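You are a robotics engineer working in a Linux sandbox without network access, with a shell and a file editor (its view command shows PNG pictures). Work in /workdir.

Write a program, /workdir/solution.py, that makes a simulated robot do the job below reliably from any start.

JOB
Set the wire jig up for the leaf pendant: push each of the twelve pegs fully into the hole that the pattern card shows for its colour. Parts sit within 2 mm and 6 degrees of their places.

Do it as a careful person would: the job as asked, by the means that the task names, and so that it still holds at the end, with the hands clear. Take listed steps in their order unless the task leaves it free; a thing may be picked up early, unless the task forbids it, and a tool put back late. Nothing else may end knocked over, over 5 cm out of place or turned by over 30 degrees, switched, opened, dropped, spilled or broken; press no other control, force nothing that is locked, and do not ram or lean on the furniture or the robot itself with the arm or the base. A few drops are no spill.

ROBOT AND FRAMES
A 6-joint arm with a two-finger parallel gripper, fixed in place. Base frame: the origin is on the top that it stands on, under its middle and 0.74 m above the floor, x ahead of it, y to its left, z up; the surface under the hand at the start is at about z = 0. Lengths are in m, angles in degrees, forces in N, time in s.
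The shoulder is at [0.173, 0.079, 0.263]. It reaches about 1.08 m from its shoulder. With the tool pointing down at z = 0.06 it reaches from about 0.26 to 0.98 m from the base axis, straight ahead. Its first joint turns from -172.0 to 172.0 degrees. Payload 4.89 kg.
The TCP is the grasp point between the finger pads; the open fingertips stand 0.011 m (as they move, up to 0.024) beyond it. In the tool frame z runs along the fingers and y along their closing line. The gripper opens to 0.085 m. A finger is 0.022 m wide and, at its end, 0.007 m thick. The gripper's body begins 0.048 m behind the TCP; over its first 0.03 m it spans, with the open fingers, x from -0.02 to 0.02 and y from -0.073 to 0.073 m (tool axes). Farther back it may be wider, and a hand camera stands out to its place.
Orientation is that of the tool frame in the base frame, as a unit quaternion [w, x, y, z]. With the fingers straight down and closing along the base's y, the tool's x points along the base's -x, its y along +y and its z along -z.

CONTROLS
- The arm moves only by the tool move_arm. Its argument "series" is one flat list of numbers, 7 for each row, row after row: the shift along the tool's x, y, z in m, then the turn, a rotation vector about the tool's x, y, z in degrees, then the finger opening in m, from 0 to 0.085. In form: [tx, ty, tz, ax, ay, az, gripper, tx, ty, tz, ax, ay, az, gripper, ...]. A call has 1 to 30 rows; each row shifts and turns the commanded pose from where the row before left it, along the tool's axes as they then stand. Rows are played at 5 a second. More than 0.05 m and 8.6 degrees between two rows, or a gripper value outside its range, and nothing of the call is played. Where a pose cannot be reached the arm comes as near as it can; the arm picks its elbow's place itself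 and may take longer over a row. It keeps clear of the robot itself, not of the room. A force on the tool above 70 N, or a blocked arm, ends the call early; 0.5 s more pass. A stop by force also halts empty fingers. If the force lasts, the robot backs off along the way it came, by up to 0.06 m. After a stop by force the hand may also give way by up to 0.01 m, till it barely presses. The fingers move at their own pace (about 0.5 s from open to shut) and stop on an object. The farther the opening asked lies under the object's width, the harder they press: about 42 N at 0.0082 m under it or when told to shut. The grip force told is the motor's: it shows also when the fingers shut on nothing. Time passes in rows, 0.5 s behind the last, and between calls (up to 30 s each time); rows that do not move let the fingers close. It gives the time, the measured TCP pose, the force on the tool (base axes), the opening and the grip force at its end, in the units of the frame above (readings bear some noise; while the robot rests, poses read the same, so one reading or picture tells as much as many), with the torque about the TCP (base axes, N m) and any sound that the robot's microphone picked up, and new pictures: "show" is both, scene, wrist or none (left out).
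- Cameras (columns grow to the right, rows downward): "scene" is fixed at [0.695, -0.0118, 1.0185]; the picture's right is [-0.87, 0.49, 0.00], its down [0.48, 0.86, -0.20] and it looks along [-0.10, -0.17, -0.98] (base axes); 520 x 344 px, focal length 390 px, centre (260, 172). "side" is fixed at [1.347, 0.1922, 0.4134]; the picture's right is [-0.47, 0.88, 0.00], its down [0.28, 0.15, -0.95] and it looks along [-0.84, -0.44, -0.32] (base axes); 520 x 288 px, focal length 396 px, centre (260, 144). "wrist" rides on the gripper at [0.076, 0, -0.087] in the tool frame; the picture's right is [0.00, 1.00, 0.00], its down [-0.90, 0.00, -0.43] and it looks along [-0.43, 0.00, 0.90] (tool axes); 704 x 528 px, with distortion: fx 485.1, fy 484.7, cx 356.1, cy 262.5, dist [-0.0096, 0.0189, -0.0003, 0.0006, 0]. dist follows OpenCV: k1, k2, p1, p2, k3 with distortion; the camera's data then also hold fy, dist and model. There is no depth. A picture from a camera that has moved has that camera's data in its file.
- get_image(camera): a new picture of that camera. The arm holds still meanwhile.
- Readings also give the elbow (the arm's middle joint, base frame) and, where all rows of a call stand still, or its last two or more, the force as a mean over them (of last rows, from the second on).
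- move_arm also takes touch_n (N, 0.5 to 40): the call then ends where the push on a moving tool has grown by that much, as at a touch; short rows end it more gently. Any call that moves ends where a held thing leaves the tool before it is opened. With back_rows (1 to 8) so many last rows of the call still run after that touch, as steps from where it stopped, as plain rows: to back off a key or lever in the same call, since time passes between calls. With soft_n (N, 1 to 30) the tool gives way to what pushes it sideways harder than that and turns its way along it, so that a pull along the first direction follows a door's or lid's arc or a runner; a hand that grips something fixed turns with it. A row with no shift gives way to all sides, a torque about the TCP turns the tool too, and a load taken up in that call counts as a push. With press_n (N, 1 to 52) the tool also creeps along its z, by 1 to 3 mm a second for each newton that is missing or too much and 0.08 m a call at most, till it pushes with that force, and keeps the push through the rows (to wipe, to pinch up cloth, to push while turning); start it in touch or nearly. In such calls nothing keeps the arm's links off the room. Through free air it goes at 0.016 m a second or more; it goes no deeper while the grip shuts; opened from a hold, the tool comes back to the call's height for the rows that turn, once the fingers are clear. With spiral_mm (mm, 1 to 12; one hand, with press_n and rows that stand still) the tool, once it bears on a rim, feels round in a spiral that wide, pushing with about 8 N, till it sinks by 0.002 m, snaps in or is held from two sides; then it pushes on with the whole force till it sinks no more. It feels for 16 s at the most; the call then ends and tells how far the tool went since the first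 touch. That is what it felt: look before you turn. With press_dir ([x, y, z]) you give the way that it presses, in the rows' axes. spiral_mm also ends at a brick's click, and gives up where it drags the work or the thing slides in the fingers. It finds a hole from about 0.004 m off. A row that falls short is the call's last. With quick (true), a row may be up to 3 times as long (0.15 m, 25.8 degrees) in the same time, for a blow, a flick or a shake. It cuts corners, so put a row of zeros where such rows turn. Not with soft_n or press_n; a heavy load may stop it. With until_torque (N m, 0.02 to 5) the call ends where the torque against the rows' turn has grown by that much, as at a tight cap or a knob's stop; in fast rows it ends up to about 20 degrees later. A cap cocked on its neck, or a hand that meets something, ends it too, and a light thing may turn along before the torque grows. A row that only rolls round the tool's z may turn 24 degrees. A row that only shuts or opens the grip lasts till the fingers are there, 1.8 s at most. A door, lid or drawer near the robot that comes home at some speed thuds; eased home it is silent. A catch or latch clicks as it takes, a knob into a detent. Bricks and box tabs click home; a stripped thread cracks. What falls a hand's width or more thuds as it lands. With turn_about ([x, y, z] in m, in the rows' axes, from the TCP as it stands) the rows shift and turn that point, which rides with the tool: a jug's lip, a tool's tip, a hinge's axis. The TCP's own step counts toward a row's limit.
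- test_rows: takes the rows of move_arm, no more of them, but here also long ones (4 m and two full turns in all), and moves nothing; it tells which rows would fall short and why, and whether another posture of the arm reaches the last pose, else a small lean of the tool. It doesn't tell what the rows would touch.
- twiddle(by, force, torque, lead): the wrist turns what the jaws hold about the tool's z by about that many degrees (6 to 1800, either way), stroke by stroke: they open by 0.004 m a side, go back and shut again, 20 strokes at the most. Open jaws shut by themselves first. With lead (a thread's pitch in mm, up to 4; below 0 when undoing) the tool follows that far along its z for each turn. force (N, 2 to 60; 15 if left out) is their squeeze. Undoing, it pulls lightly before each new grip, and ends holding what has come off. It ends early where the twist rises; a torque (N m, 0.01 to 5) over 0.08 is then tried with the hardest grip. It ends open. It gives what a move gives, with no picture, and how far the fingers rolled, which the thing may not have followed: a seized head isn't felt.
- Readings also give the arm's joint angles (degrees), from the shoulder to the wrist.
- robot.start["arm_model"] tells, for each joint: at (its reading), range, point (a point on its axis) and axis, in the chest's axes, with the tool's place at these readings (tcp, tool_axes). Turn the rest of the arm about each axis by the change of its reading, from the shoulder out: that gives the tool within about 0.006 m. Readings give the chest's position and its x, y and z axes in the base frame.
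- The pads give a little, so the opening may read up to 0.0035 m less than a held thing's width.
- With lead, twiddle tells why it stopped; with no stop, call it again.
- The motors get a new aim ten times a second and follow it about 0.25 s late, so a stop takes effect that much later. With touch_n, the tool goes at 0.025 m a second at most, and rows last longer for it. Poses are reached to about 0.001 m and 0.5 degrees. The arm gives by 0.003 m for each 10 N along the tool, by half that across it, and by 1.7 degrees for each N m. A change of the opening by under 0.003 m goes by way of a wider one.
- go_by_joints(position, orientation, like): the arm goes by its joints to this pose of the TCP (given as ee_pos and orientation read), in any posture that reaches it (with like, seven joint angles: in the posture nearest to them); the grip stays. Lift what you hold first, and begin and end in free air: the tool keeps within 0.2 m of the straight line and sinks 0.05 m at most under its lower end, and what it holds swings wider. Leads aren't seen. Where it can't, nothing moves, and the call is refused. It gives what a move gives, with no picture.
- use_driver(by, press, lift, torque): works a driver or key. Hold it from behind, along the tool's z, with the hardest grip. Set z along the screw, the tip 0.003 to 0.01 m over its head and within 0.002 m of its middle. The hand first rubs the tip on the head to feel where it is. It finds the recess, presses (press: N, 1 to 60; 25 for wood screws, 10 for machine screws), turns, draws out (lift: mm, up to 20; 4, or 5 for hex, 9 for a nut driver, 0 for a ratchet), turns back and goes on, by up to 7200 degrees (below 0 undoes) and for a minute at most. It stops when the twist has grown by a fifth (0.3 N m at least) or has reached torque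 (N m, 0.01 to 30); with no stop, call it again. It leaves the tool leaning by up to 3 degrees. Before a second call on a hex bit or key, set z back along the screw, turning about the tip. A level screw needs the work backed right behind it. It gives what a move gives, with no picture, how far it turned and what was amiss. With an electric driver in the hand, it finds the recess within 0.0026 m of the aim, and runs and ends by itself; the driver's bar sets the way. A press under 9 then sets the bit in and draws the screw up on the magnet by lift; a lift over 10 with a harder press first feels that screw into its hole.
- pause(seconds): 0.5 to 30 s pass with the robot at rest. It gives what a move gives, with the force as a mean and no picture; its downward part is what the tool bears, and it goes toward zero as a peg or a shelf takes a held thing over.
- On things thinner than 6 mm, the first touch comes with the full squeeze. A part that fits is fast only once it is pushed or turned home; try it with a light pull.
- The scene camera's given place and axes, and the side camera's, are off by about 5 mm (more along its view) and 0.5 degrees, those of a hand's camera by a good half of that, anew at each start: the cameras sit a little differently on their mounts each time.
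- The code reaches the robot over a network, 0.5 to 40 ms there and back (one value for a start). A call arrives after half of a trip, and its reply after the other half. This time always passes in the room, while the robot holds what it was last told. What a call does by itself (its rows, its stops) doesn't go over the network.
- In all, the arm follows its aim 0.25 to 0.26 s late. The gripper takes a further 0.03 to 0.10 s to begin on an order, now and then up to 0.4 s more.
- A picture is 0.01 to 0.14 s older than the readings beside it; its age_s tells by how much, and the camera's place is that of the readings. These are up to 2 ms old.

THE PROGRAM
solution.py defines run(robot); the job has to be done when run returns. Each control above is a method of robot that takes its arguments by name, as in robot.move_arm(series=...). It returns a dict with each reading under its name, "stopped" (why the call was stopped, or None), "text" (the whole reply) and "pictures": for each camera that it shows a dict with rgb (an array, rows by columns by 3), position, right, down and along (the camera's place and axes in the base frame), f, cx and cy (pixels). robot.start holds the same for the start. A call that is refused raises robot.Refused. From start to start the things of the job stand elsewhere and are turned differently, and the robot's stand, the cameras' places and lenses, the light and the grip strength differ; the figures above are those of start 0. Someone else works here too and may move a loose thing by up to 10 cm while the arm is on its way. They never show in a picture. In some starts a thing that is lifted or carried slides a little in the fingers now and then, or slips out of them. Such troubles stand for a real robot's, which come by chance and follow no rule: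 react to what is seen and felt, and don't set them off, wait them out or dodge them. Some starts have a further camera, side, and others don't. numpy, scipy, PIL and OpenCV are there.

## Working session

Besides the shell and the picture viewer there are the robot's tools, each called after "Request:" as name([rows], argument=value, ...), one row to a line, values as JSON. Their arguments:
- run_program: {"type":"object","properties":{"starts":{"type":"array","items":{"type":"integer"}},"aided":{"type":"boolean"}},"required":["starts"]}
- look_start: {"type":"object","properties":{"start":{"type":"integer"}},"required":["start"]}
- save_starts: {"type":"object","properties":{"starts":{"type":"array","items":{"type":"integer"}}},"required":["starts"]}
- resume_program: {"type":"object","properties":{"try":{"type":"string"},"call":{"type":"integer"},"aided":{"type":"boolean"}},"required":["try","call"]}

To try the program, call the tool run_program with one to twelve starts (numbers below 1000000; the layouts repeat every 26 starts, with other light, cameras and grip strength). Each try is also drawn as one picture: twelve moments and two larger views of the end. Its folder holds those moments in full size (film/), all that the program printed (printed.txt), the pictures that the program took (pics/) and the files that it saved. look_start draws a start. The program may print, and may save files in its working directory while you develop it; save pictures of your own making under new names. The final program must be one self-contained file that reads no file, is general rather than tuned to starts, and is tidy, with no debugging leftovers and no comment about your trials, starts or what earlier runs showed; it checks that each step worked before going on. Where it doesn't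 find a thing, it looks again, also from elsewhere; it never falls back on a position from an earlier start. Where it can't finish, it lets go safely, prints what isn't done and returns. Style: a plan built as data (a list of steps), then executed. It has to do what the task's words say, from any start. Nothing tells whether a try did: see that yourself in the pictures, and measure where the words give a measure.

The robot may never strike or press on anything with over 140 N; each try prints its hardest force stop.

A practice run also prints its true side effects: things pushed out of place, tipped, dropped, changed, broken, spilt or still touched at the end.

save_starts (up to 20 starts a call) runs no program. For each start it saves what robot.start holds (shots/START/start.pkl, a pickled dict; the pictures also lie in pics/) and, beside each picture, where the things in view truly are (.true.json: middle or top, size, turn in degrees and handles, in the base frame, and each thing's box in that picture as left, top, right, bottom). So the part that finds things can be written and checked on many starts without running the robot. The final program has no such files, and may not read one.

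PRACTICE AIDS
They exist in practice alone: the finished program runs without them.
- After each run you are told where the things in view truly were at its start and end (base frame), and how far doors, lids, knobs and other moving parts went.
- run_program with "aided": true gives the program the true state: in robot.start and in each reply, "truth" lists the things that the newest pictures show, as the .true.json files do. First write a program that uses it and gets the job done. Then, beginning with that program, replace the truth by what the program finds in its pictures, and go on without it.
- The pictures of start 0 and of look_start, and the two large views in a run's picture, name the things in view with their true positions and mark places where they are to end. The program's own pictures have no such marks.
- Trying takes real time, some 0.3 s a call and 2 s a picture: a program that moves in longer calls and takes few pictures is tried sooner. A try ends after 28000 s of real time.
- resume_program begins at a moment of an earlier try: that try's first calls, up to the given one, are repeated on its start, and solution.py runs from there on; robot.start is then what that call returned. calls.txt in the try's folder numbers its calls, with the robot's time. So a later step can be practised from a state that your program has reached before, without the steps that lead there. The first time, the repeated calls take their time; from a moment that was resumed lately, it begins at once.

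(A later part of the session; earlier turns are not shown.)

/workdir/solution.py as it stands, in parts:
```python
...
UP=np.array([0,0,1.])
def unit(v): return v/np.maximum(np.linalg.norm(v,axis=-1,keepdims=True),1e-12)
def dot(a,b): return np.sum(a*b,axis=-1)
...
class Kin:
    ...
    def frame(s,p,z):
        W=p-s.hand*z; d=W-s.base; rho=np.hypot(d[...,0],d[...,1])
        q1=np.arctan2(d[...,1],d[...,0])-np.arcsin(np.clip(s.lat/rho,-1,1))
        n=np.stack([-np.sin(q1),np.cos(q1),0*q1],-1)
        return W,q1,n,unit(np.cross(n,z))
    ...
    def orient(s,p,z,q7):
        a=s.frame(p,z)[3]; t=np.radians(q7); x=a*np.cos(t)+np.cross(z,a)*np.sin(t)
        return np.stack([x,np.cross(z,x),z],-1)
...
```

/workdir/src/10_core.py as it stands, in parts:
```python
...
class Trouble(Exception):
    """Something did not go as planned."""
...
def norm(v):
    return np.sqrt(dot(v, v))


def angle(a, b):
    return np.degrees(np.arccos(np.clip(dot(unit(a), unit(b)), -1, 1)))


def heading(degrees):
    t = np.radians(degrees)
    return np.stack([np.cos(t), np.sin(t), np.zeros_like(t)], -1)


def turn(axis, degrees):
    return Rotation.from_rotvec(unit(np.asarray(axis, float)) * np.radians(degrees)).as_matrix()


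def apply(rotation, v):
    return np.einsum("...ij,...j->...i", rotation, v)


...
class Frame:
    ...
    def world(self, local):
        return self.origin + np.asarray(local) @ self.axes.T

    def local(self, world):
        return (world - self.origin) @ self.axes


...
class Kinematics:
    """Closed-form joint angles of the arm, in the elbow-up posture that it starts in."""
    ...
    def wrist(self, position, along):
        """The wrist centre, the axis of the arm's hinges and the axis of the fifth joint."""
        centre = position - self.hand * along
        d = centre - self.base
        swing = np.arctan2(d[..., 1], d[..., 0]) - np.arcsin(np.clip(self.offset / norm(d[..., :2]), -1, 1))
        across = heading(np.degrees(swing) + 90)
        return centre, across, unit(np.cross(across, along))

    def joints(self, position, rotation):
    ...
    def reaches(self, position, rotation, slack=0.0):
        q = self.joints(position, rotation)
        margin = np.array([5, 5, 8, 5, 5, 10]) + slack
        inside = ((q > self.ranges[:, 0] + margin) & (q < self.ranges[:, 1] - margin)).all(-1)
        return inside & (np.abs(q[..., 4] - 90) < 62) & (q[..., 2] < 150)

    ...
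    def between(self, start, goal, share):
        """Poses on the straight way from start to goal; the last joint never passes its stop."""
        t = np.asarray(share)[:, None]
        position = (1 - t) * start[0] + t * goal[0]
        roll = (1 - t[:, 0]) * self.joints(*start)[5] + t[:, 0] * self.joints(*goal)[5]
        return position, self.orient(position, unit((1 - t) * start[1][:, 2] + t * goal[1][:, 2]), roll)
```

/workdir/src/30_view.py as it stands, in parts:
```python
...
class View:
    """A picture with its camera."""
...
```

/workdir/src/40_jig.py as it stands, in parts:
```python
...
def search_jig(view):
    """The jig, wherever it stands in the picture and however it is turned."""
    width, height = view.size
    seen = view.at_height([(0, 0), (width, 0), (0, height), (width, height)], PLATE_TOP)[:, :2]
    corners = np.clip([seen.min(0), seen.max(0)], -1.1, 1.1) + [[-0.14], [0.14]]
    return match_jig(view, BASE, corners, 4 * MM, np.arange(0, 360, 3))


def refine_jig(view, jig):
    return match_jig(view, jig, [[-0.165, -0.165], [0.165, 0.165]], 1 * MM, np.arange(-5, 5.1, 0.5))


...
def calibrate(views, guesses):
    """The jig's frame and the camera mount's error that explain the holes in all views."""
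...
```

```bash
cd /workdir; cat > src/20_solids.py <<'E'


# ---------------------------------------------------------------- solids

@dataclass
class Box:
    frame: Frame
    half: np.ndarray

    @classmethod
    def spanning(cls, frame, low, high):
        low, high = np.asarray(low, float), np.asarray(high, float)
        return cls(Frame(frame.world((low + high) / 2), frame.axes), (high - low) / 2)

    def distance(self, points):
        outside = np.abs(self.frame.local(points)) - self.half
        return norm(np.maximum(outside, 0)) + np.minimum(outside.max(-1), 0)

    def hides(self, eye, points):
        start, way = self.frame.local(eye), (points - eye) @ self.frame.axes
        way = np.where(np.abs(way) < 1e-9, 1e-9, way)
        a, b = (-self.half - start) / way, (self.half - start) / way
        enter, leave = np.minimum(a, b).max(-1), np.maximum(a, b).min(-1)
        return (enter < leave) & (enter < 1) & (leave > 0)


def cylinder_distance(points, centre, axis, radius, half):
    offset = points - centre
    along = dot(offset, axis)
    a, b = np.abs(along) - half, np.sqrt(np.maximum(dot(offset, offset) - along ** 2, 0)) - radius
    return np.hypot(np.maximum(a, 0), np.maximum(b, 0)) + np.minimum(np.maximum(a, b), 0)


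@dataclass(eq=False)
class Peg:
    """centre is the middle of the head; axis points from the head to the pin."""
    colour: str
    centre: np.ndarray
    axis: np.ndarray
    misfit: float = 0.0

    @property
    def radius(self):
        return HEAD_RADIUS[self.colour]

    @property
    def tip(self):
        return self.centre + (HEAD_HALF + PIN_LENGTH) * self.axis

    @property
    def tilt(self):
        return angle(self.axis, -UP)

    def distance(self, points):
        pin = self.centre + (HEAD_HALF + PIN_LENGTH / 2) * self.axis
        return np.minimum(cylinder_distance(points, self.centre, self.axis, self.radius, HEAD_HALF),
                          cylinder_distance(points, pin, self.axis, PIN_RADIUS, PIN_LENGTH / 2))

    def hides(self, eye, points):
        way = unit(points - eye)
        closest = np.minimum(dot(self.centre - eye, way), norm(points - eye))
        probes = eye + way[..., None, :] * (closest[..., None] + np.linspace(-12, 0, 4) * MM)[..., None]
        return (cylinder_distance(probes, self.centre, self.axis, self.radius, HEAD_HALF) < 0.5 * MM).any(-1)

    def seen_from(self, frame):
        return Peg(self.colour, frame.local(self.centre), self.axis @ frame.axes, self.misfit)

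    def placed_by(self, frame):
        return Peg(self.colour, frame.world(self.centre), frame.axes @ self.axis, self.misfit)


def fingertip(opening):
    """How far the fingertips stand beyond the TCP."""
    return np.interp(opening / MM, [12, 20, 30, 40, 60, 85], [24.3, 24.1, 23.4, 22.7, 18.9, 10.9]) * MM


def finger_points(opening):
    """Points on the outside of both fingers, in the tool frame, each with its radius."""
    gap, tip = opening / MM / 2, fingertip(opening) / MM
    pad = [(x, gap + y, tip - z, 0) for x in (-11, -5.5, 0, 5.5, 11) for y in (0, 3.5, 7) for z in (0, 5, 10, 16, 23, 30, 37)
           if abs(x) == 11 or y == 0 or z == 0]
    back = [(x * (8 + 6 * t), gap + 13.5 + 18.5 * t, tip - 6 - 40 * t, 0) for x in (-1, 0, 1) for t in np.linspace(0, 1, 7)]
    links = [(x, y0 + t * (y1 - y0), z0 + t * (z1 - z0), radius)
             for side, y0, z0, y1, z1, radius in [(7, gap + 26, tip - 48, 60, -78, 8), (14, gap + 7, tip - 44, 13, -81, 7)]
             for x in (-side, side) for t in np.linspace(0, 1, 5)]
    one = np.array(pad + back + links) * MM
    return np.vstack([one, one * [1, -1, 1, 1]])


# The palm, the camera with its stalk, the box opposite and the wrist, as spheres in the tool frame.
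HAND_SPHERES = np.array([(0, y, -68, 22) for y in (-22, 0, 22)] + [(0, y, -88, 14) for y in (-58, 58)]
                        + [(82, 0, -96, 26), (52, 0, -110, 12), (-43, 0, -100, 31)]
                        + [(0, 0, z, 44) for z in range(-120, -290, -28)]) * MM
ARM_RADIUS = 58 * MM


def arm_spheres(kinematics, position, rotation):
    """Centres of spheres that cover the wrist's housings and the lower forearm."""
    centre, across, fifth = kinematics.wrist(position, rotation[..., 2])
    hinge = centre + kinematics.link * fifth
    forearm = hinge - kinematics.offset * across
    q = np.radians(kinematics.joints(position, rotation))
    slope = (q[..., 1] + q[..., 2])[..., None]
    back = -np.sin(slope) * np.cross(across, UP) - np.cos(slope) * UP
    return np.stack([(centre + hinge) / 2, hinge, hinge + 0.02 * fifth, (hinge + forearm) / 2, forearm,
                     forearm - 0.02 * across, forearm + 0.08 * back, forearm + 0.16 * back], -2)


def clearance(solids, points, radii=0.0):
    """The least gap between each group of points and the solids."""
    gap = np.full(points.shape[:-2], 1.0)
    if not points.size:
        return gap
    flat = points.reshape(-1, 3)
    low, high = flat.min(0), flat.max(0)
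    for solid in solids:
        if solid.distance((low + high) / 2) < norm(high - low) / 2 + np.max(radii) + 0.03:
            gap = np.minimum(gap, (solid.distance(points) - radii).min(-1))
    return gap


def carried(position, rotation, local):
    return position[..., None, :] + local[..., :3] @ np.swapaxes(rotation, -1, -2)
E
cat > src/70_arm.py <<'E'


# ---------------------------------------------------------------- moving

class Arm:
    """Moves the tool along straight ways and checks that it got there."""

    def __init__(self, robot):
        self.robot = robot
        self.kinematics = Kinematics(robot.start)
        self.reading = robot.start
        self.aim = self.pose
        self.opening = min(robot.start["grip_width"], 0.085)

    @property
    def pose(self):
        w, x, y, z = self.reading["orientation"]
        return np.array(self.reading["ee_pos"], float), Rotation.from_quat([x, y, z, w]).as_matrix()

    @property
    def width(self):
        return self.reading["grip_width"]

    def play(self, rows, **options):
        self.reading = self.robot.move_arm(series=[float(x) for row in rows for x in row], **options)
        if self.reading["stopped"]:
            self.aim = self.pose
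        return self.reading["stopped"]

    def still(self, count):
        return [[0.0] * 6 + [self.opening]] * count

    def rows_to(self, goal, step):
        for count in itertools.count(max(1, int(np.ceil(norm(goal[0] - self.aim[0]) / step)))):
            places, turns = self.kinematics.between(self.aim, goal, np.linspace(0, 1, count + 1))
            before = np.swapaxes(turns[:-1], 1, 2)
            rotations = Rotation.from_matrix(before @ turns[1:]).as_rotvec(degrees=True)
            if norm(rotations).max() < 8.2:
                return np.c_[apply(before, np.diff(places, axis=0)), rotations, np.full(count, self.opening)].tolist()

    def move(self, *goals, step=0.04, settle=1, **options):
        """Through the goals in turn. With touch_n the result tells whether the tool met something."""
        rows = []
        for goal in goals:
            rows += self.rows_to(goal, step)
            self.aim = goal
        rows += self.still(settle)
        show = options.pop("show", "none")
        for first in range(0, len(rows), 30):
            stopped = self.play(rows[first:first + 30], show=show if first + 30 >= len(rows) else "none", **options)
            if stopped and "touch_n" in options:
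                return True
            if stopped:
                raise Trouble(f"the arm stopped: {stopped}")
        position, rotation = self.pose
        if norm(position - self.aim[0]) > 8 * MM or Rotation.from_matrix(rotation.T @ self.aim[1]).magnitude() > 0.05:
            self.aim = self.pose
            raise Trouble("the arm fell short of its goal")
        return False

    def shift(self, offset, **options):
        return self.move((self.aim[0] + offset, self.aim[1]), **options)

    def grip(self, opening, **options):
        self.opening = float(np.clip(opening, 0, 0.085))
        self.play(self.still(2), **options)
E
cat > collect.py <<'E'

import pickle
def run(robot):
    log=[]
    try: collect(robot,log)
    finally: pickle.dump(log,open('log.pkl','wb'))
def collect(robot,log):
    arm=Arm(robot);k=arm.kinematics
    def keep(tag):
        r=arm.reading; log.append((tag,r))
    keep('start')
    jig,sc=search_jig(View(robot.start['pictures']['scene']))
    def vp(target,pixel,dist,yaw,tilt=0,tdir=0):
        z=turn(heading(tdir+90),-tilt)@-UP
        x=unit(-heading(yaw)-z*(z@-heading(yaw))); R=np.stack([x,np.cross(z,x),z],-1)
        ray=CAMERA_AXES@unit(np.array([pixel[0],pixel[1],1.]))
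        return target-R@(CAMERA_PLACE+dist*ray),R
    def best(target,pixel,dist,yaws):
        az=np.degrees(np.arctan2(target[1],target[0]))
        for tilt in (0,10,20,30):
            for y in yaws:
                g=vp(target,pixel,dist,y,tilt,az)
                if k.reaches(*g): return g
    p,R=arm.pose
    arm.move((np.r_[p[:2],max(p[2],0.33)],R))
    Y=jig.yaw+90
    c=jig.world([0,0,PLATE_TOP])
    views=[];gs=[]
    for yaw,d,pix in [(Y,0.27,(0,-0.17)),(Y+90,0.26,(0,-0.17)),(Y+150,0.26,(0,-0.17))]:
        arm.move(best(c,pix,d,[yaw,yaw+180]),show='wrist',settle=2);keep('jig')
        v=View(arm.reading['pictures']['wrist']);g,sc=refine_jig(v,jig);views.append(v);gs.append(g);print(g.origin,g.yaw,sc)
        jig=gs[0]
    jig,mount=calibrate(views,gs);print(jig.origin,jig.yaw,mount)
    log.append(('cal',(jig.origin,jig.yaw,mount)))
    arm.move(best(jig.world([0,0.22,0.12]),(0,-0.1),0.42,[Y]) if 0 else vp(jig.world([0,0.215,0.13]),(0,-0.15),0.40,Y,25,Y),show='wrist',settle=2);keep('card')
    for u,v in [(-0.22,-0.12),(-0.22,0.07),(0.02,0.07),(0.26,0.07),(0.26,-0.12),(0.02,-0.12)]:
        arm.move(best(jig.world([u,v,0]),(0,-0.19),0.38,[Y]),show='wrist',settle=2);keep('survey')
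    T={}
    for t,r in log:
        if t!='cal':
            for x in r['truth']: T[(x['name'],tuple(x['centre']))]=x
    P=[x for x in T.values() if 'jig peg' in x['name']]
    rng=np.random.default_rng(int(abs(jig.origin[0])*1e5))
    odd=[x for x in P if x['tilt']>5 or x['centre'][2]>0.02]
    yel=[x for x in P if x not in odd and 'yellow' in x['name']]; oth=[x for x in P if x not in odd and x not in yel]
    close=sorted([x for x in P if x not in odd],key=lambda x:min(norm(np.array(x['centre'])-y['centre']) for y in P if y is not x))[:1]
    sel=odd+close+[yel[rng.integers(len(yel))],oth[rng.integers(len(oth))]]
    for x in sel:
        c=np.array(x['centre']); yaw=Y+rng.choice([-45,0,45]) if jig.local(c)[1]>0 else Y+rng.choice([-45,0,45,90])
        g=[best(c,(s*0.35,-0.12),0.22,[yaw,Y,Y+45]) for s in (-1,1)]
        if jig.local(c)[1]>0.08: g=[best(c,(s*0.35,-0.12),0.22,[Y]) for s in (-1,1)]
        if any(a is None for a in g): continue
        for a in g:
            arm.move(a,show='wrist',settle=2);keep(('peg',x))
E
cat src/[0-9]*.py collect.py > solution.py
```

```text
(no output)
```

Request:
run_program(starts=[2,3,4,6,12,22,25,16], aided=true)

```text
start 2: the program ran to its end; ended at 53 s after 21 calls; force stops 0; side effects: none; picture: runs/007_start2/film.png
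truly, at the start (base frame, m): green jig peg middle [0.888, -0.287, 0.016], turned -36.0 degrees; blue jig peg middle [0.34, -0.264, 0.016], turned 166.0 degrees; blue jig peg middle [0.805, -0.217, 0.027], turned -146.0 degrees; red jig peg middle [0.548, -0.139, 0.016], turned -144.0 degrees; red jig peg middle [0.359, -0.14, 0.016], turned 135.0 degrees; red jig peg middle [0.644, -0.394, 0.008], turned -1.0 degrees; red jig peg middle [0.683, -0.163, 0.016], turned -25.0 degrees; yellow jig peg middle [0.527, -0.17, 0.016], turned 72.0 degrees; yellow jig peg middle [0.776, -0.15, 0.016], turned 19.0 degrees; yellow jig peg middle [0.317, -0.221, 0.016], turned -51.0 degrees; yellow jig peg middle [0.491, -0.117, 0.016], turned -28.0 degrees; yellow jig peg middle [0.365, -0.368, 0.016], turned 71.0 degrees
truly, at the end (base frame, m): green jig peg middle [0.888, -0.287, 0.016], turned -36.0 degrees; blue jig peg middle [0.34, -0.264, 0.016], turned 166.0 degrees; blue jig peg middle [0.805, -0.217, 0.027], turned -146.0 degrees; red jig peg middle [0.548, -0.139, 0.016], turned -144.0 degrees; red jig peg middle [0.359, -0.14, 0.016], turned 135.0 degrees; red jig peg middle [0.644, -0.394, 0.008], turned -1.0 degrees; red jig peg middle [0.683, -0.163, 0.016], turned -25.0 degrees; yellow jig peg middle [0.527, -0.17, 0.016], turned 72.0 degrees; yellow jig peg middle [0.776, -0.15, 0.016], turned 19.0 degrees; yellow jig peg middle [0.317, -0.221, 0.016], turned -51.0 degrees; yellow jig peg middle [0.491, -0.117, 0.016], turned -28.0 degrees; yellow jig peg middle [0.365, -0.368, 0.016], turned 71.0 degrees; peg holder middle [0.783, -0.268, 0.011], turned -178.0 degrees; peg holder middle [0.415, -0.255, 0.011], turned -180.0 degrees; pattern card middle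 [0.616, -0.527, 0.133], turned -179.0 degrees; red wire reel middle [0.21, -0.18, 0.015], turned -140.0 degrees
[ 0.60169022 -0.28084637  0.        ] 179.5 0.8615174293518066
[ 0.60568135 -0.28188124  0.        ] 180.0 0.7654882669448853
[ 0.60769872 -0.27989877  0.        ] 180.0 0.7890616655349731
[ 0.6044147  -0.27970121  0.        ] 179.65592687752167 [ 0.00335308 -0.00058815  0.00190055  0.00392056 -0.00220163  0.00307983]

start 3: the program crashed; ended at 53 s after 21 calls; force stops 0; side effects: none; picture: runs/007_start3/film.png
truly, at the start (base frame, m): green jig peg middle [0.407, -0.654, 0.016], turned 148.0 degrees; blue jig peg middle [0.025, -0.535, 0.016], turned 144.0 degrees; blue jig peg middle [0.48, -0.715, 0.016], turned 123.0 degrees; red jig peg middle [0.327, -0.933, 0.016], turned 5.0 degrees; red jig peg middle [0.127, -0.462, 0.016], turned 119.0 degrees; red jig peg middle [0.228, -0.502, 0.008], turned -53.0 degrees; red jig peg middle [0.327, -0.568, 0.016], turned 90.0 degrees; yellow jig peg middle [0.483, -0.79, 0.016], turned 136.0 degrees; yellow jig peg middle [0.367, -0.961, 0.006], turned -49.0 degrees; yellow jig peg middle [0.114, -0.699, 0.016], turned 33.0 degrees; yellow jig peg middle [0.231, -0.479, 0.016], turned -7.0 degrees; yellow jig peg middle [0.223, -0.858, 0.016], turned 92.0 degrees; red wire reel middle [0.057, -0.382, 0.015], turned 175.0 degrees; blue wire reel middle [-0.007, -0.445, 0.015], turned 135.0 degrees; peg holder middle [0.159, -0.57, 0.011], turned 124.0 degrees; felt washer middle [-0.011, -0.315, 0.004], turned -45.0 degrees
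truly, at the end (base frame, m): green jig peg middle [0.407, -0.654, 0.016], turned 148.0 degrees; blue jig peg middle [0.025, -0.535, 0.016], turned 144.0 degrees; blue jig peg middle [0.48, -0.715, 0.016], turned 123.0 degrees; red jig peg middle [0.327, -0.933, 0.016], turned 5.0 degrees; red jig peg middle [0.127, -0.462, 0.016], turned 119.0 degrees; red jig peg middle [0.228, -0.502, 0.008], turned -53.0 degrees; red jig peg middle [0.327, -0.568, 0.016], turned 90.0 degrees; yellow jig peg middle [0.483, -0.79, 0.016], turned 136.0 degrees; yellow jig peg middle [0.367, -0.961, 0.006], turned -49.0 degrees; yellow jig peg middle [0.114, -0.699, 0.016], turned 33.0 degrees; yellow jig peg middle [0.231, -0.479, 0.016], turned -7.0 degrees; yellow jig peg middle [0.223, -0.858, 0.016], turned 92.0 degrees; green wire reel middle [-0.071, -0.509, 0.015], turned 155.0 degrees; blue wire reel middle [-0.007, -0.445, 0.015], turned 135.0 degrees; peg holder middle [0.159, -0.57, 0.011], turned 124.0 degrees; red wire reel middle [0.057, -0.382, 0.015], turned 175.0 degrees
[ 0.26610195 -0.73248528  0.        ] 135.0 0.8979647755622864
[ 0.26610195 -0.73107107  0.        ] 135.0 0.8161178827285767
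[ 0.26468774 -0.73107107  0.        ] 135.0 0.8161793351173401
[ 0.26552035 -0.73188924  0.        ] 134.96258808745347 [-1.92767256e-03  1.49804665e-03 -1.77209457e-03  2.17021069e-03
  2.01697688e-03 -4.63514530e-05]
Traceback (most recent call last):
  File "solution.py", line 492, in run
    try: collect(robot,log)
         ~~~~~~~^^^^^^^^^^^
  File "solution.py", line 541, in collect
    arm.move(a,show='wrist',settle=2);keep(('peg',x))
    ~~~~~~~~^^^^^^^^^^^^^^^^^^^^^^^^^
  File "solution.py", line 479, in move
    raise Trouble("the arm fell short of its goal")
<run_path>.Trouble: the arm fell short of its goal

start 4: the program ran to its end; ended at 61 s after 27 calls; force stops 0; side effects: none; picture: runs/007_start4/film.png
truly, at the start (base frame, m): green jig peg middle [0.914, 0.359, 0.015], turned -82.0 degrees; blue jig peg middle [0.541, 0.204, 0.011], turned -45.0 degrees; blue jig peg middle [0.566, 0.27, 0.011], turned -125.0 degrees; red jig peg middle [0.743, 0.117, 0.008], turned -136.0 degrees; red jig peg middle [0.442, 0.18, 0.016], turned -30.0 degrees; red jig peg middle [0.575, 0.173, 0.008], turned -41.0 degrees; red jig peg middle [0.921, 0.312, 0.016], turned 80.0 degrees; yellow jig peg middle [0.845, 0.487, 0.016], turned -17.0 degrees; yellow jig peg middle [0.757, 0.159, 0.016], turned 38.0 degrees; yellow jig peg middle [0.483, 0.02, 0.016], turned 114.0 degrees; yellow jig peg middle [0.822, 0.218, 0.016], turned -4.0 degrees; yellow jig peg middle [0.682, 0.072, 0.016], turned 49.0 degrees
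truly, at the end (base frame, m): green jig peg middle [0.914, 0.359, 0.015], turned -82.0 degrees; blue jig peg middle [0.541, 0.204, 0.011], turned -45.0 degrees; blue jig peg middle [0.566, 0.27, 0.011], turned -125.0 degrees; red jig peg middle [0.743, 0.117, 0.008], turned -136.0 degrees; red jig peg middle [0.442, 0.18, 0.016], turned -30.0 degrees; red jig peg middle [0.575, 0.173, 0.008], turned -41.0 degrees; red jig peg middle [0.921, 0.312, 0.016], turned 80.0 degrees; yellow jig peg middle [0.845, 0.487, 0.016], turned -17.0 degrees; yellow jig peg middle [0.757, 0.159, 0.016], turned 38.0 degrees; yellow jig peg middle [0.483, 0.02, 0.016], turned 114.0 degrees; yellow jig peg middle [0.822, 0.218, 0.016], turned -4.0 degrees; yellow jig peg middle [0.682, 0.072, 0.016], turned 49.0 degrees; pattern card middle [0.869, 0.065, 0.133], turned -137.0 degrees; peg holder middle [0.794, 0.411, 0.011], turned -152.0 degrees; peg holder middle [0.544, 0.113, 0.011], turned -135.0 degrees
[0.70036833 0.22983133 0.        ] -135.0 0.8773878216743469
[0.69753991 0.23407397 0.        ] -135.0 0.777443528175354
[0.69329727 0.23265975 0.        ] -135.0 0.799268901348114
[0.69755543 0.23019354 0.        ] -130.54393915064267 [-0.00806311 -0.00140208  0.00025435  0.00441361  0.03307525 -0.07183135]

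start 6: the program ran to its end; ended at 51 s after 21 calls; force stops 0; side effects: none; picture: runs/007_start6/film.png
truly, at the start (base frame, m): green jig peg middle [0.832, -0.413, 0.016], turned 160.0 degrees; blue jig peg middle [0.428, -0.318, 0.011], turned 84.0 degrees; blue jig peg middle [0.599, -0.198, 0.016], turned 32.0 degrees; red jig peg middle [0.679, -0.201, 0.016], turned 129.0 degrees; red jig peg middle [0.329, -0.184, 0.016], turned -150.0 degrees; red jig peg middle [0.426, -0.41, 0.008], turned 107.0 degrees; red jig peg middle [0.419, -0.428, 0.016], turned -3.0 degrees; yellow jig peg middle [0.54, -0.18, 0.016], turned -110.0 degrees; yellow jig peg middle [0.851, -0.337, 0.016], turned -106.0 degrees; yellow jig peg middle [0.302, -0.41, 0.016], turned 0.0 degrees; yellow jig peg middle [0.282, -0.233, 0.016], turned -58.0 degrees; yellow jig peg middle [0.372, -0.163, 0.016], turned 19.0 degrees
truly, at the end (base frame, m): green jig peg middle [0.832, -0.413, 0.016], turned 160.0 degrees; blue jig peg middle [0.428, -0.318, 0.011], turned 84.0 degrees; blue jig peg middle [0.599, -0.198, 0.016], turned 32.0 degrees; red jig peg middle [0.679, -0.201, 0.016], turned 129.0 degrees; red jig peg middle [0.329, -0.184, 0.016], turned -150.0 degrees; red jig peg middle [0.426, -0.41, 0.008], turned 107.0 degrees; red jig peg middle [0.419, -0.428, 0.016], turned -3.0 degrees; yellow jig peg middle [0.54, -0.18, 0.016], turned -110.0 degrees; yellow jig peg middle [0.851, -0.337, 0.016], turned -106.0 degrees; yellow jig peg middle [0.302, -0.41, 0.016], turned 0.0 degrees; yellow jig peg middle [0.282, -0.233, 0.016], turned -58.0 degrees; yellow jig peg middle [0.372, -0.163, 0.016], turned 19.0 degrees; peg holder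 middle [0.365, -0.305, 0.011], turned 180.0 degrees; green wire reel middle [0.16, -0.41, 0.015], turned -160.0 degrees; blue wire reel middle [0.16, -0.32, 0.015], turned 180.0 degrees; pattern card middle [0.596, -0.566, 0.133], turned -177.0 degrees
[ 0.55515836 -0.33        0.        ] -179.50000000000003 0.8354805707931519
[ 0.55615832 -0.32999127  0.        ] 180.0 0.7747448086738586
[ 0.55614959 -0.32899131  0.        ] 180.0 0.8186628818511963
[ 0.55532437 -0.32957134  0.        ] -179.87172779608127 [-9.34561701e-05  2.01512507e-04 -3.34951240e-03  1.31956574e-03
  8.54977356e-04 -8.84573317e-05]

start 12: the program ran to its end; ended at 53 s after 21 calls; force stops 0; side effects: none; picture: runs/007_start12/film.png
truly, at the start (base frame, m): green jig peg middle [0.803, -0.091, 0.016], turned 99.0 degrees; blue jig peg middle [0.503, -0.239, 0.016], turned -34.0 degrees; blue jig peg middle [1.057, -0.283, 0.016], turned -121.0 degrees; red jig peg middle [0.9, -0.111, 0.016], turned 74.0 degrees; red jig peg middle [0.46, -0.302, 0.016], turned 124.0 degrees; red jig peg middle [0.483, -0.219, 0.016], turned 136.0 degrees; red jig peg middle [0.812, -0.326, 0.016], turned 62.0 degrees; yellow jig peg middle [0.968, -0.091, 0.016], turned -139.0 degrees; yellow jig peg middle [0.676, -0.055, 0.016], turned 90.0 degrees; yellow jig peg middle [0.718, -0.333, 0.016], turned 104.0 degrees; yellow jig peg middle [0.68, -0.114, 0.006], turned 0.0 degrees; yellow jig peg middle [0.447, -0.167, 0.016], turned 67.0 degrees; peg holder middle [0.587, -0.112, 0.011], turned 170.0 degrees; blue wire reel middle [0.36, -0.22, 0.015], turned 180.0 degrees; red wire reel middle [0.36, -0.13, 0.015], turned -140.0 degrees; green wire reel middle [0.36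, -0.31, 0.015], turned -160.0 degrees
truly, at the end (base frame, m): green jig peg middle [0.803, -0.091, 0.016], turned 99.0 degrees; blue jig peg middle [0.503, -0.239, 0.016], turned -34.0 degrees; blue jig peg middle [1.057, -0.283, 0.016], turned -121.0 degrees; red jig peg middle [0.9, -0.111, 0.016], turned 74.0 degrees; red jig peg middle [0.46, -0.302, 0.016], turned 124.0 degrees; red jig peg middle [0.483, -0.219, 0.016], turned 136.0 degrees; red jig peg middle [0.812, -0.326, 0.016], turned 62.0 degrees; yellow jig peg middle [0.968, -0.091, 0.016], turned -139.0 degrees; yellow jig peg middle [0.676, -0.055, 0.016], turned 90.0 degrees; yellow jig peg middle [0.718, -0.333, 0.016], turned 104.0 degrees; yellow jig peg middle [0.68, -0.114, 0.006], turned 0.0 degrees; yellow jig peg middle [0.447, -0.167, 0.016], turned 67.0 degrees; peg holder middle [0.587, -0.112, 0.011], turned 170.0 degrees; peg holder middle [0.955, -0.205, 0.011], turned -180.0 degrees; pattern card middle [0.769, -0.466, 0.133], turned -177.0 degrees; red wire reel middle [0.36, -0.13, 0.015], turned -140.0 degrees
[ 0.75501995 -0.22745368  0.        ] -179.50000000000003 0.8216816782951355
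[ 0.75203752 -0.22947978  0.        ] 180.0 0.7563067674636841
[ 0.75205497 -0.23147971  0.        ] 180.0 0.7979570031166077
[ 0.75449503 -0.22998212  0.        ] -179.19264832741513 [-0.00155777  0.00269793 -0.00267138 -0.00085772  0.00402305 -0.00913558]

start 22: the program crashed; ended at 50 s after 21 calls; force stops 0; side effects: none; picture: runs/007_start22/film.png
truly, at the start (base frame, m): green jig peg middle [0.298, -0.527, 0.013], turned -6.0 degrees; blue jig peg middle [0.32, -0.485, 0.016], turned -46.0 degrees; blue jig peg middle [0.519, -0.675, 0.016], turned 57.0 degrees; red jig peg middle [0.331, -0.713, 0.016], turned 124.0 degrees; red jig peg middle [0.031, -0.46, 0.016], turned 59.0 degrees; red jig peg middle [0.147, -0.705, 0.008], turned 114.0 degrees; red jig peg middle [0.497, -0.778, 0.016], turned 52.0 degrees; yellow jig peg middle [0.241, -0.778, 0.016], turned 37.0 degrees; yellow jig peg middle [0.203, -0.734, 0.016], turned 37.0 degrees; yellow jig peg middle [0.392, -0.632, 0.016], turned 8.0 degrees; yellow jig peg middle [0.058, -0.556, 0.016], turned -149.0 degrees; peg holder middle [0.163, -0.423, 0.011], turned 142.0 degrees; pattern card middle [0.045, -0.763, 0.133], turned 135.0 degrees; peg holder middle [0.389, -0.749, 0.011], turned 135.0 degrees
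truly, at the end (base frame, m): green jig peg middle [0.298, -0.527, 0.013], turned -6.0 degrees; blue jig peg middle [0.32, -0.485, 0.016], turned -46.0 degrees; blue jig peg middle [0.519, -0.675, 0.016], turned 57.0 degrees; red jig peg middle [0.331, -0.713, 0.016], turned 124.0 degrees; red jig peg middle [0.031, -0.46, 0.016], turned 59.0 degrees; red jig peg middle [0.147, -0.705, 0.008], turned 114.0 degrees; red jig peg middle [0.497, -0.778, 0.016], turned 52.0 degrees; yellow jig peg middle [0.241, -0.778, 0.016], turned 37.0 degrees; yellow jig peg middle [0.203, -0.734, 0.016], turned 37.0 degrees; yellow jig peg middle [0.392, -0.632, 0.016], turned 8.0 degrees; yellow jig peg middle [0.058, -0.556, 0.016], turned -149.0 degrees; green wire reel middle [-0.106, -0.403, 0.015], turned 155.0 degrees; blue wire reel middle [-0.042, -0.339, 0.015], turned 135.0 degrees; peg holder middle [0.163, -0.423, 0.011], turned 142.0 degrees; red wire reel middle [0.021, -0.276, 0.015], turned 175.0 degrees; felt washer middle [-0.166, -0.329, 0.004], turned -45.0 degrees
[ 0.23356818 -0.62163604  0.        ] 134.5 0.836763322353363
[ 0.22791154 -0.62158667  0.        ] 135.0 0.7439956665039062
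[ 0.22575944 -0.62510356  0.        ] 134.5 0.8315865397453308
[ 0.2302321 -0.624678   0.       ] 135.44304901931284 [-0.00103411  0.00368956 -0.00019413 -0.00219039  0.00472819 -0.01148763]
Traceback (most recent call last):
  File "solution.py", line 492, in run
    try: collect(robot,log)
         ~~~~~~~^^^^^^^^^^^
  File "solution.py", line 541, in collect
    arm.move(a,show='wrist',settle=2);keep(('peg',x))
    ~~~~~~~~^^^^^^^^^^^^^^^^^^^^^^^^^
  File "solution.py", line 479, in move
    raise Trouble("the arm fell short of its goal")
<run_path>.Trouble: the arm fell short of its goal

start 25: the program ran to its end; ended at 53 s after 21 calls; force stops 0; side effects: none; picture: runs/007_start25/film.png
truly, at the start (base frame, m): green jig peg middle [0.847, -0.293, 0.016], turned -68.0 degrees; blue jig peg middle [0.33, -0.207, 0.016], turned -105.0 degrees; blue jig peg middle [0.661, -0.411, 0.012], turned -11.0 degrees; red jig peg middle [0.61, -0.118, 0.016], turned 171.0 degrees; red jig peg middle [0.396, -0.399, 0.016], turned -24.0 degrees; red jig peg middle [0.654, -0.155, 0.008], turned 5.0 degrees; red jig peg middle [0.891, -0.217, 0.016], turned -86.0 degrees; yellow jig peg middle [0.58, -0.377, 0.016], turned -94.0 degrees; yellow jig peg middle [0.91, -0.312, 0.016], turned 94.0 degrees; yellow jig peg middle [0.449, -0.357, 0.016], turned 94.0 degrees; yellow jig peg middle [0.539, -0.152, 0.016], turned 80.0 degrees; yellow jig peg middle [0.362, -0.342, 0.016], turned -121.0 degrees
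truly, at the end (base frame, m): green jig peg middle [0.847, -0.293, 0.016], turned -68.0 degrees; blue jig peg middle [0.33, -0.207, 0.016], turned -105.0 degrees; blue jig peg middle [0.661, -0.411, 0.012], turned -11.0 degrees; red jig peg middle [0.61, -0.118, 0.016], turned 171.0 degrees; red jig peg middle [0.396, -0.399, 0.016], turned -24.0 degrees; red jig peg middle [0.654, -0.155, 0.008], turned 5.0 degrees; red jig peg middle [0.891, -0.217, 0.016], turned -86.0 degrees; yellow jig peg middle [0.58, -0.377, 0.016], turned -94.0 degrees; yellow jig peg middle [0.91, -0.312, 0.016], turned 94.0 degrees; yellow jig peg middle [0.449, -0.357, 0.016], turned 94.0 degrees; yellow jig peg middle [0.539, -0.152, 0.016], turned 80.0 degrees; peg holder middle [0.788, -0.217, 0.011], turned 175.0 degrees; pattern card middle [0.61, -0.524, 0.133], turned 180.0 degrees
[ 0.60345211 -0.27872607  0.        ] -179.50000000000003 0.833825409412384
[ 0.60347829 -0.28172595  0.        ] 180.0 0.7445685267448425
[ 0.60548694 -0.28270846  0.        ] 180.0 0.7620015740394592
[ 0.60526353 -0.2803095   0.        ] -178.74023051963508 [-0.00063333  0.00198251 -0.00414216 -0.0007179   0.01008968 -0.01565541]

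start 16: the program ran to its end; ended at 39 s after 15 calls; force stops 0; side effects: none; picture: runs/007_start16/film.png
truly, at the start (base frame, m): green jig peg middle [0.789, -0.063, 0.016], turned 65.0 degrees; blue jig peg middle [0.614, -0.072, 0.016], turned 156.0 degrees; blue jig peg middle [0.833, -0.251, 0.016], turned 107.0 degrees; red jig peg middle [0.592, -0.344, 0.016], turned 150.0 degrees; red jig peg middle [0.63, -0.334, 0.016], turned 155.0 degrees; red jig peg middle [0.389, -0.336, 0.016], turned 20.0 degrees; red jig peg middle [0.822, -0.179, 0.016], turned 140.0 degrees; yellow jig peg middle [0.532, -0.088, 0.016], turned -90.0 degrees; yellow jig peg middle [0.441, -0.073, 0.016], turned -93.0 degrees; yellow jig peg middle [0.682, -0.073, 0.016], turned 155.0 degrees; yellow jig peg middle [0.309, -0.094, 0.016], turned 24.0 degrees; yellow jig peg middle [0.301, -0.142, 0.016], turned -81.0 degrees; peg holder middle [0.365, -0.205, 0.011], turned -180.0 degrees; pattern card middle [0.553, -0.471, 0.133], turned -179.0 degrees; blue wire reel middle [0.16, -0.22, 0.015], turned 180.0 degrees; peg holder middle [0.755, -0.205, 0.011], turned -180.0 degrees
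truly, at the end (base frame, m): green jig peg middle [0.789, -0.063, 0.016], turned 65.0 degrees; blue jig peg middle [0.614, -0.072, 0.016], turned 156.0 degrees; blue jig peg middle [0.833, -0.251, 0.016], turned 107.0 degrees; red jig peg middle [0.592, -0.344, 0.016], turned 150.0 degrees; red jig peg middle [0.63, -0.334, 0.016], turned 155.0 degrees; red jig peg middle [0.389, -0.336, 0.016], turned 20.0 degrees; red jig peg middle [0.822, -0.179, 0.016], turned 140.0 degrees; yellow jig peg middle [0.532, -0.088, 0.016], turned -90.0 degrees; yellow jig peg middle [0.441, -0.073, 0.016], turned -93.0 degrees; yellow jig peg middle [0.682, -0.073, 0.016], turned 155.0 degrees; yellow jig peg middle [0.309, -0.094, 0.016], turned 24.0 degrees; yellow jig peg middle [0.301, -0.142, 0.016], turned -81.0 degrees; peg holder middle [0.755, -0.205, 0.011], turned -180.0 degrees; pattern card middle [0.553, -0.471, 0.133], turned -179.0 degrees
[ 0.54875569 -0.22722997  0.        ] 180.0 0.8851025104522705
[ 0.55175569 -0.23522997  0.        ] 180.0 0.8021596670150757
[ 0.55775569 -0.23522997  0.        ] 180.0 0.8269563317298889
[ 0.55432363 -0.22974563  0.        ] 179.3855323256949 [ 0.00539667  0.00287435  0.00180613  0.00119706 -0.0009074   0.00958441]
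```

```bash
cd /workdir; cat > dev.py <<'E'
import pickle,json,time,sys,glob,os
exec(''.join(open(f).read() for f in sorted(glob.glob('/workdir/src/[0-9]*.py'))))
np.set_printoptions(suppress=True,linewidth=200,precision=3)
def sheet(ims,out,cols,sc=1):
    ims=[cv2.resize(np.clip(i,0,255).astype(np.uint8),None,fx=sc,fy=sc,interpolation=cv2.INTER_CUBIC if sc>1 else cv2.INTER_AREA) if sc!=1 else np.clip(i,0,255).astype(np.uint8) for i in ims]
    H=max(i.shape[0] for i in ims);W=max(i.shape[1] for i in ims);rows=(len(ims)+cols-1)//cols
    M=np.zeros((rows*H,cols*W,3),np.uint8)
    for k,i in enumerate(ims): M[k//cols*H:k//cols*H+i.shape[0],k%cols*W:k%cols*W+i.shape[1]]=i if i.ndim==3 else i[...,None]
    cv2.imwrite(out,M[:,:,::-1])
def crop(im,px,h):
    return cv2.getRectSubPix(im,(2*h,2*h),(float(px[0]),float(px[1])))
E
python3 - <<'E'
exec(open('/workdir/dev.py').read())
for s in (3,22):
    L=pickle.load(open(f'runs/007_start{s}/log.pkl','rb'))
    for t,r in L[-3:]: print(s,t if isinstance(t,str) else t[1]['centre'],r['t'],r['ee_pos'],r['joint angles'])
    f=sorted(glob.glob(f'runs/007_start{s}/pics/*wrist.json'))[-1];print(f,open(f).read()[:150])
L=pickle.load(open(f'runs/007_start4/log.pkl','rb'))
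sheet([r['pictures']['wrist']['rgb'] for t,r in L if t in('card','survey','jig')][1:],'v/a.png',3,0.8)
E
tail -3 runs/007_start3/calls.txt
```

```text
3 [0.223, -0.858, 0.016] 47.7 [0.2624, -0.8956, 0.1372] [-86.2, 64.7, 0.0, 38.1, 112.8, 88.0, 49.4]
3 [0.223, -0.858, 0.016] 49.4 [0.165, -0.8142, 0.1249] [-92.0, 54.2, 0.0, 57.5, 111.9, 90.1, 43.0]
3 [0.025, -0.535, 0.016] 51.8 [0.0699, -0.5925, 0.1241] [-102.2, 27.5, 0.0, 106.8, 134.4, 89.8, 32.7]
runs/007_start3/pics/029_wrist.json {"position": [0.0728, -0.4876, 0.21], "right": [0.7138, -0.7003, 0.0078], "down": [-0.6344, -0.6419, 0.4308], "along": [-0.2966, -0.3124, -0.9024], "f
22 [0.058, -0.556, 0.016] 44.0 [0.0478, -0.6294, 0.1268] [-103.4, 31.1, 0.0, 100.0, 131.1, 90.0, 76.7]
22 [0.058, -0.556, 0.016] 45.8 [0.0478, -0.4838, 0.1269] [-107.5, 15.8, 0.0, 124.8, 140.6, 90.0, 72.5]
22 [0.031, -0.46, 0.016] 49.1 [0.1032, -0.4705, 0.1265] [-101.1, 14.7, 0.0, 126.5, 141.1, 90.2, -10.9]
runs/007_start22/pics/029_wrist.json {"position": [-0.0058, -0.3936, 0.213], "right": [1.0, -0.0043, -0.0015], "down": [-0.0033, -0.9039, 0.4278], "along": [-0.0032, -0.4277, -0.9039], "f
19 49.4 s move_arm
20 51.8 s move_arm
21 52.7 s move_arm
```

View /workdir/v/a.png

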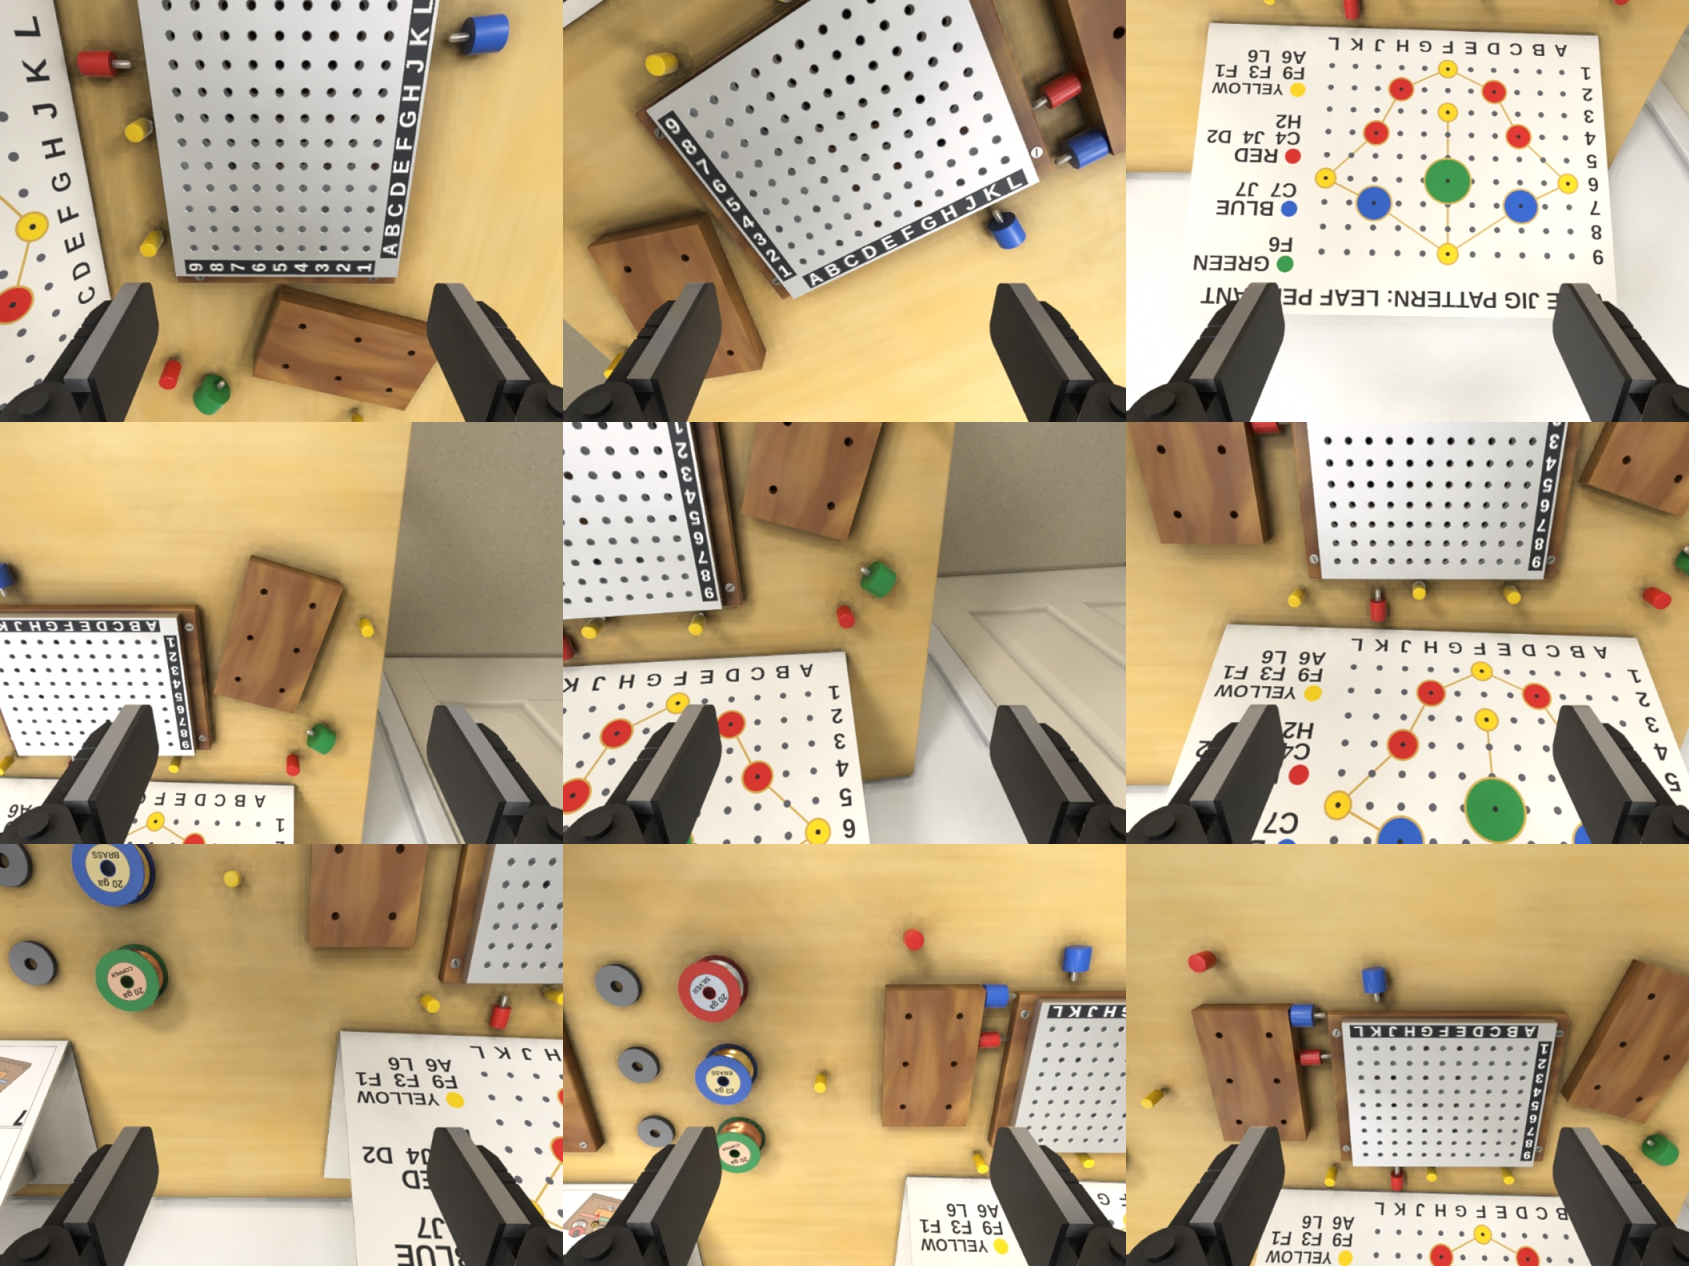

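```bash
cd /workdir; cat > probe.py <<'E'

import pickle,re
def run(robot):
    arm=Arm(robot);k=arm.kinematics
    arm.move((np.array([0.55,-0.15,0.3]),k.orient(np.array([0.55,-0.15,0.3]),-UP,np.array(0.))))
    out=open('probe.txt','w')
    def rows(poses):
        R=[];a=arm.aim
        for g in poses:
            R+=list(a[1].T@(g[0]-a[0]))+list(Rotation.from_matrix(a[1].T@g[1]).as_rotvec(degrees=True))+[0.04];a=g
        return [float(x) for x in R]
    def test(poses,tag):
        t=robot.test_rows(series=rows(poses))['text']
        m=re.search(r'row (\d+)',t)
        if m:
            i=int(m.group(1))-1
            print(tag,'ok',np.round(k.joints(*poses[max(i-1,0)])),'bad',np.round(k.joints(*poses[i])),np.round(poses[i][0],2),t[t.find('('):][:130],file=out,flush=True)
        else: print(tag,'all ok',np.round(k.joints(*poses[-1])),file=out,flush=True)
    for z in (0.03,0.15,0.3):
      for r in (0.36,0.45,0.55,0.7):
        ps=[k.base*[1,1,0]+r*heading(a)+z*UP for a in list(range(-30,-70,-10))+list(range(-70,-122,-2))]
        test([(p,k.orient(p,-UP,np.array(0.))) for p in ps],f'z{z} r{r}')
    for p in (np.array([0.42,-0.1,0.05]),np.array([0.6,-0.15,0.05])):
      for d in (0,90,180,270):
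        for roll in (0,90,150):
          if roll and d not in(90,180): continue
          ps=[(p+0.1*UP*(t==0),k.orient(p,turn(heading(d+90),-t)@-UP,np.array(float(roll)))) for t in range(0,72,3)]
          test(ps,f'{p[0]} tilt toward {d} roll {roll}')
    for a in (0,-45,-80):
        ps=[r*heading(a)+0.03*UP for r in np.arange(0.55,0.15,-0.015)]
        test([(p,k.orient(p,-UP,np.array(0.))) for p in ps],f'in {a}')
    ps=[r*heading(-20)+0.03*UP for r in np.arange(0.94,1.0,0.002)][:30]
    test([(p,k.orient(p,-UP,np.array(0.))) for p in ps],f'out')
E
cat src/[0-9]*.py probe.py > solution.py
```

```text
(no output)
```

Request:
run_program(starts=[9])

```text
start 9: the program ran to its end; ended at 3 s after 33 calls; force stops 0; side effects: none; picture: runs/008_start9/film.png
truly, at the start (base frame, m): green jig peg middle [0.258, -0.452, 0.016], turned 170.0 degrees; blue jig peg middle [-0.019, -0.483, 0.016], turned -21.0 degrees; blue jig peg middle [0.42, -0.783, 0.016], turned -96.0 degrees; red jig peg middle [0.477, -0.655, 0.016], turned -1.0 degrees; red jig peg middle [-0.009, -0.54, 0.016], turned -15.0 degrees; red jig peg middle [0.303, -0.49, 0.016], turned 121.0 degrees; red jig peg middle [0.031, -0.545, 0.008], turned 63.0 degrees; yellow jig peg middle [0.429, -0.625, 0.016], turned 124.0 degrees; yellow jig peg middle [0.39, -0.612, 0.016], turned 2.0 degrees; yellow jig peg middle [0.355, -0.571, 0.016], turned -142.0 degrees; yellow jig peg middle [0.136, -0.688, 0.006], turned -45.0 degrees; yellow jig peg middle [0.192, -0.746, 0.016], turned -4.0 degrees
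truly, at the end (base frame, m): green jig peg middle [0.258, -0.452, 0.016], turned 170.0 degrees; blue jig peg middle [-0.019, -0.483, 0.016], turned -21.0 degrees; blue jig peg middle [0.42, -0.783, 0.016], turned -96.0 degrees; red jig peg middle [0.477, -0.655, 0.016], turned -1.0 degrees; red jig peg middle [-0.009, -0.54, 0.016], turned -15.0 degrees; red jig peg middle [0.303, -0.49, 0.016], turned 121.0 degrees; red jig peg middle [0.031, -0.545, 0.008], turned 63.0 degrees; yellow jig peg middle [0.429, -0.625, 0.016], turned 124.0 degrees; yellow jig peg middle [0.39, -0.612, 0.016], turned 2.0 degrees; yellow jig peg middle [0.355, -0.571, 0.016], turned -142.0 degrees; yellow jig peg middle [0.136, -0.688, 0.006], turned -45.0 degrees; yellow jig peg middle [0.192, -0.746, 0.016], turned -4.0 degrees
```

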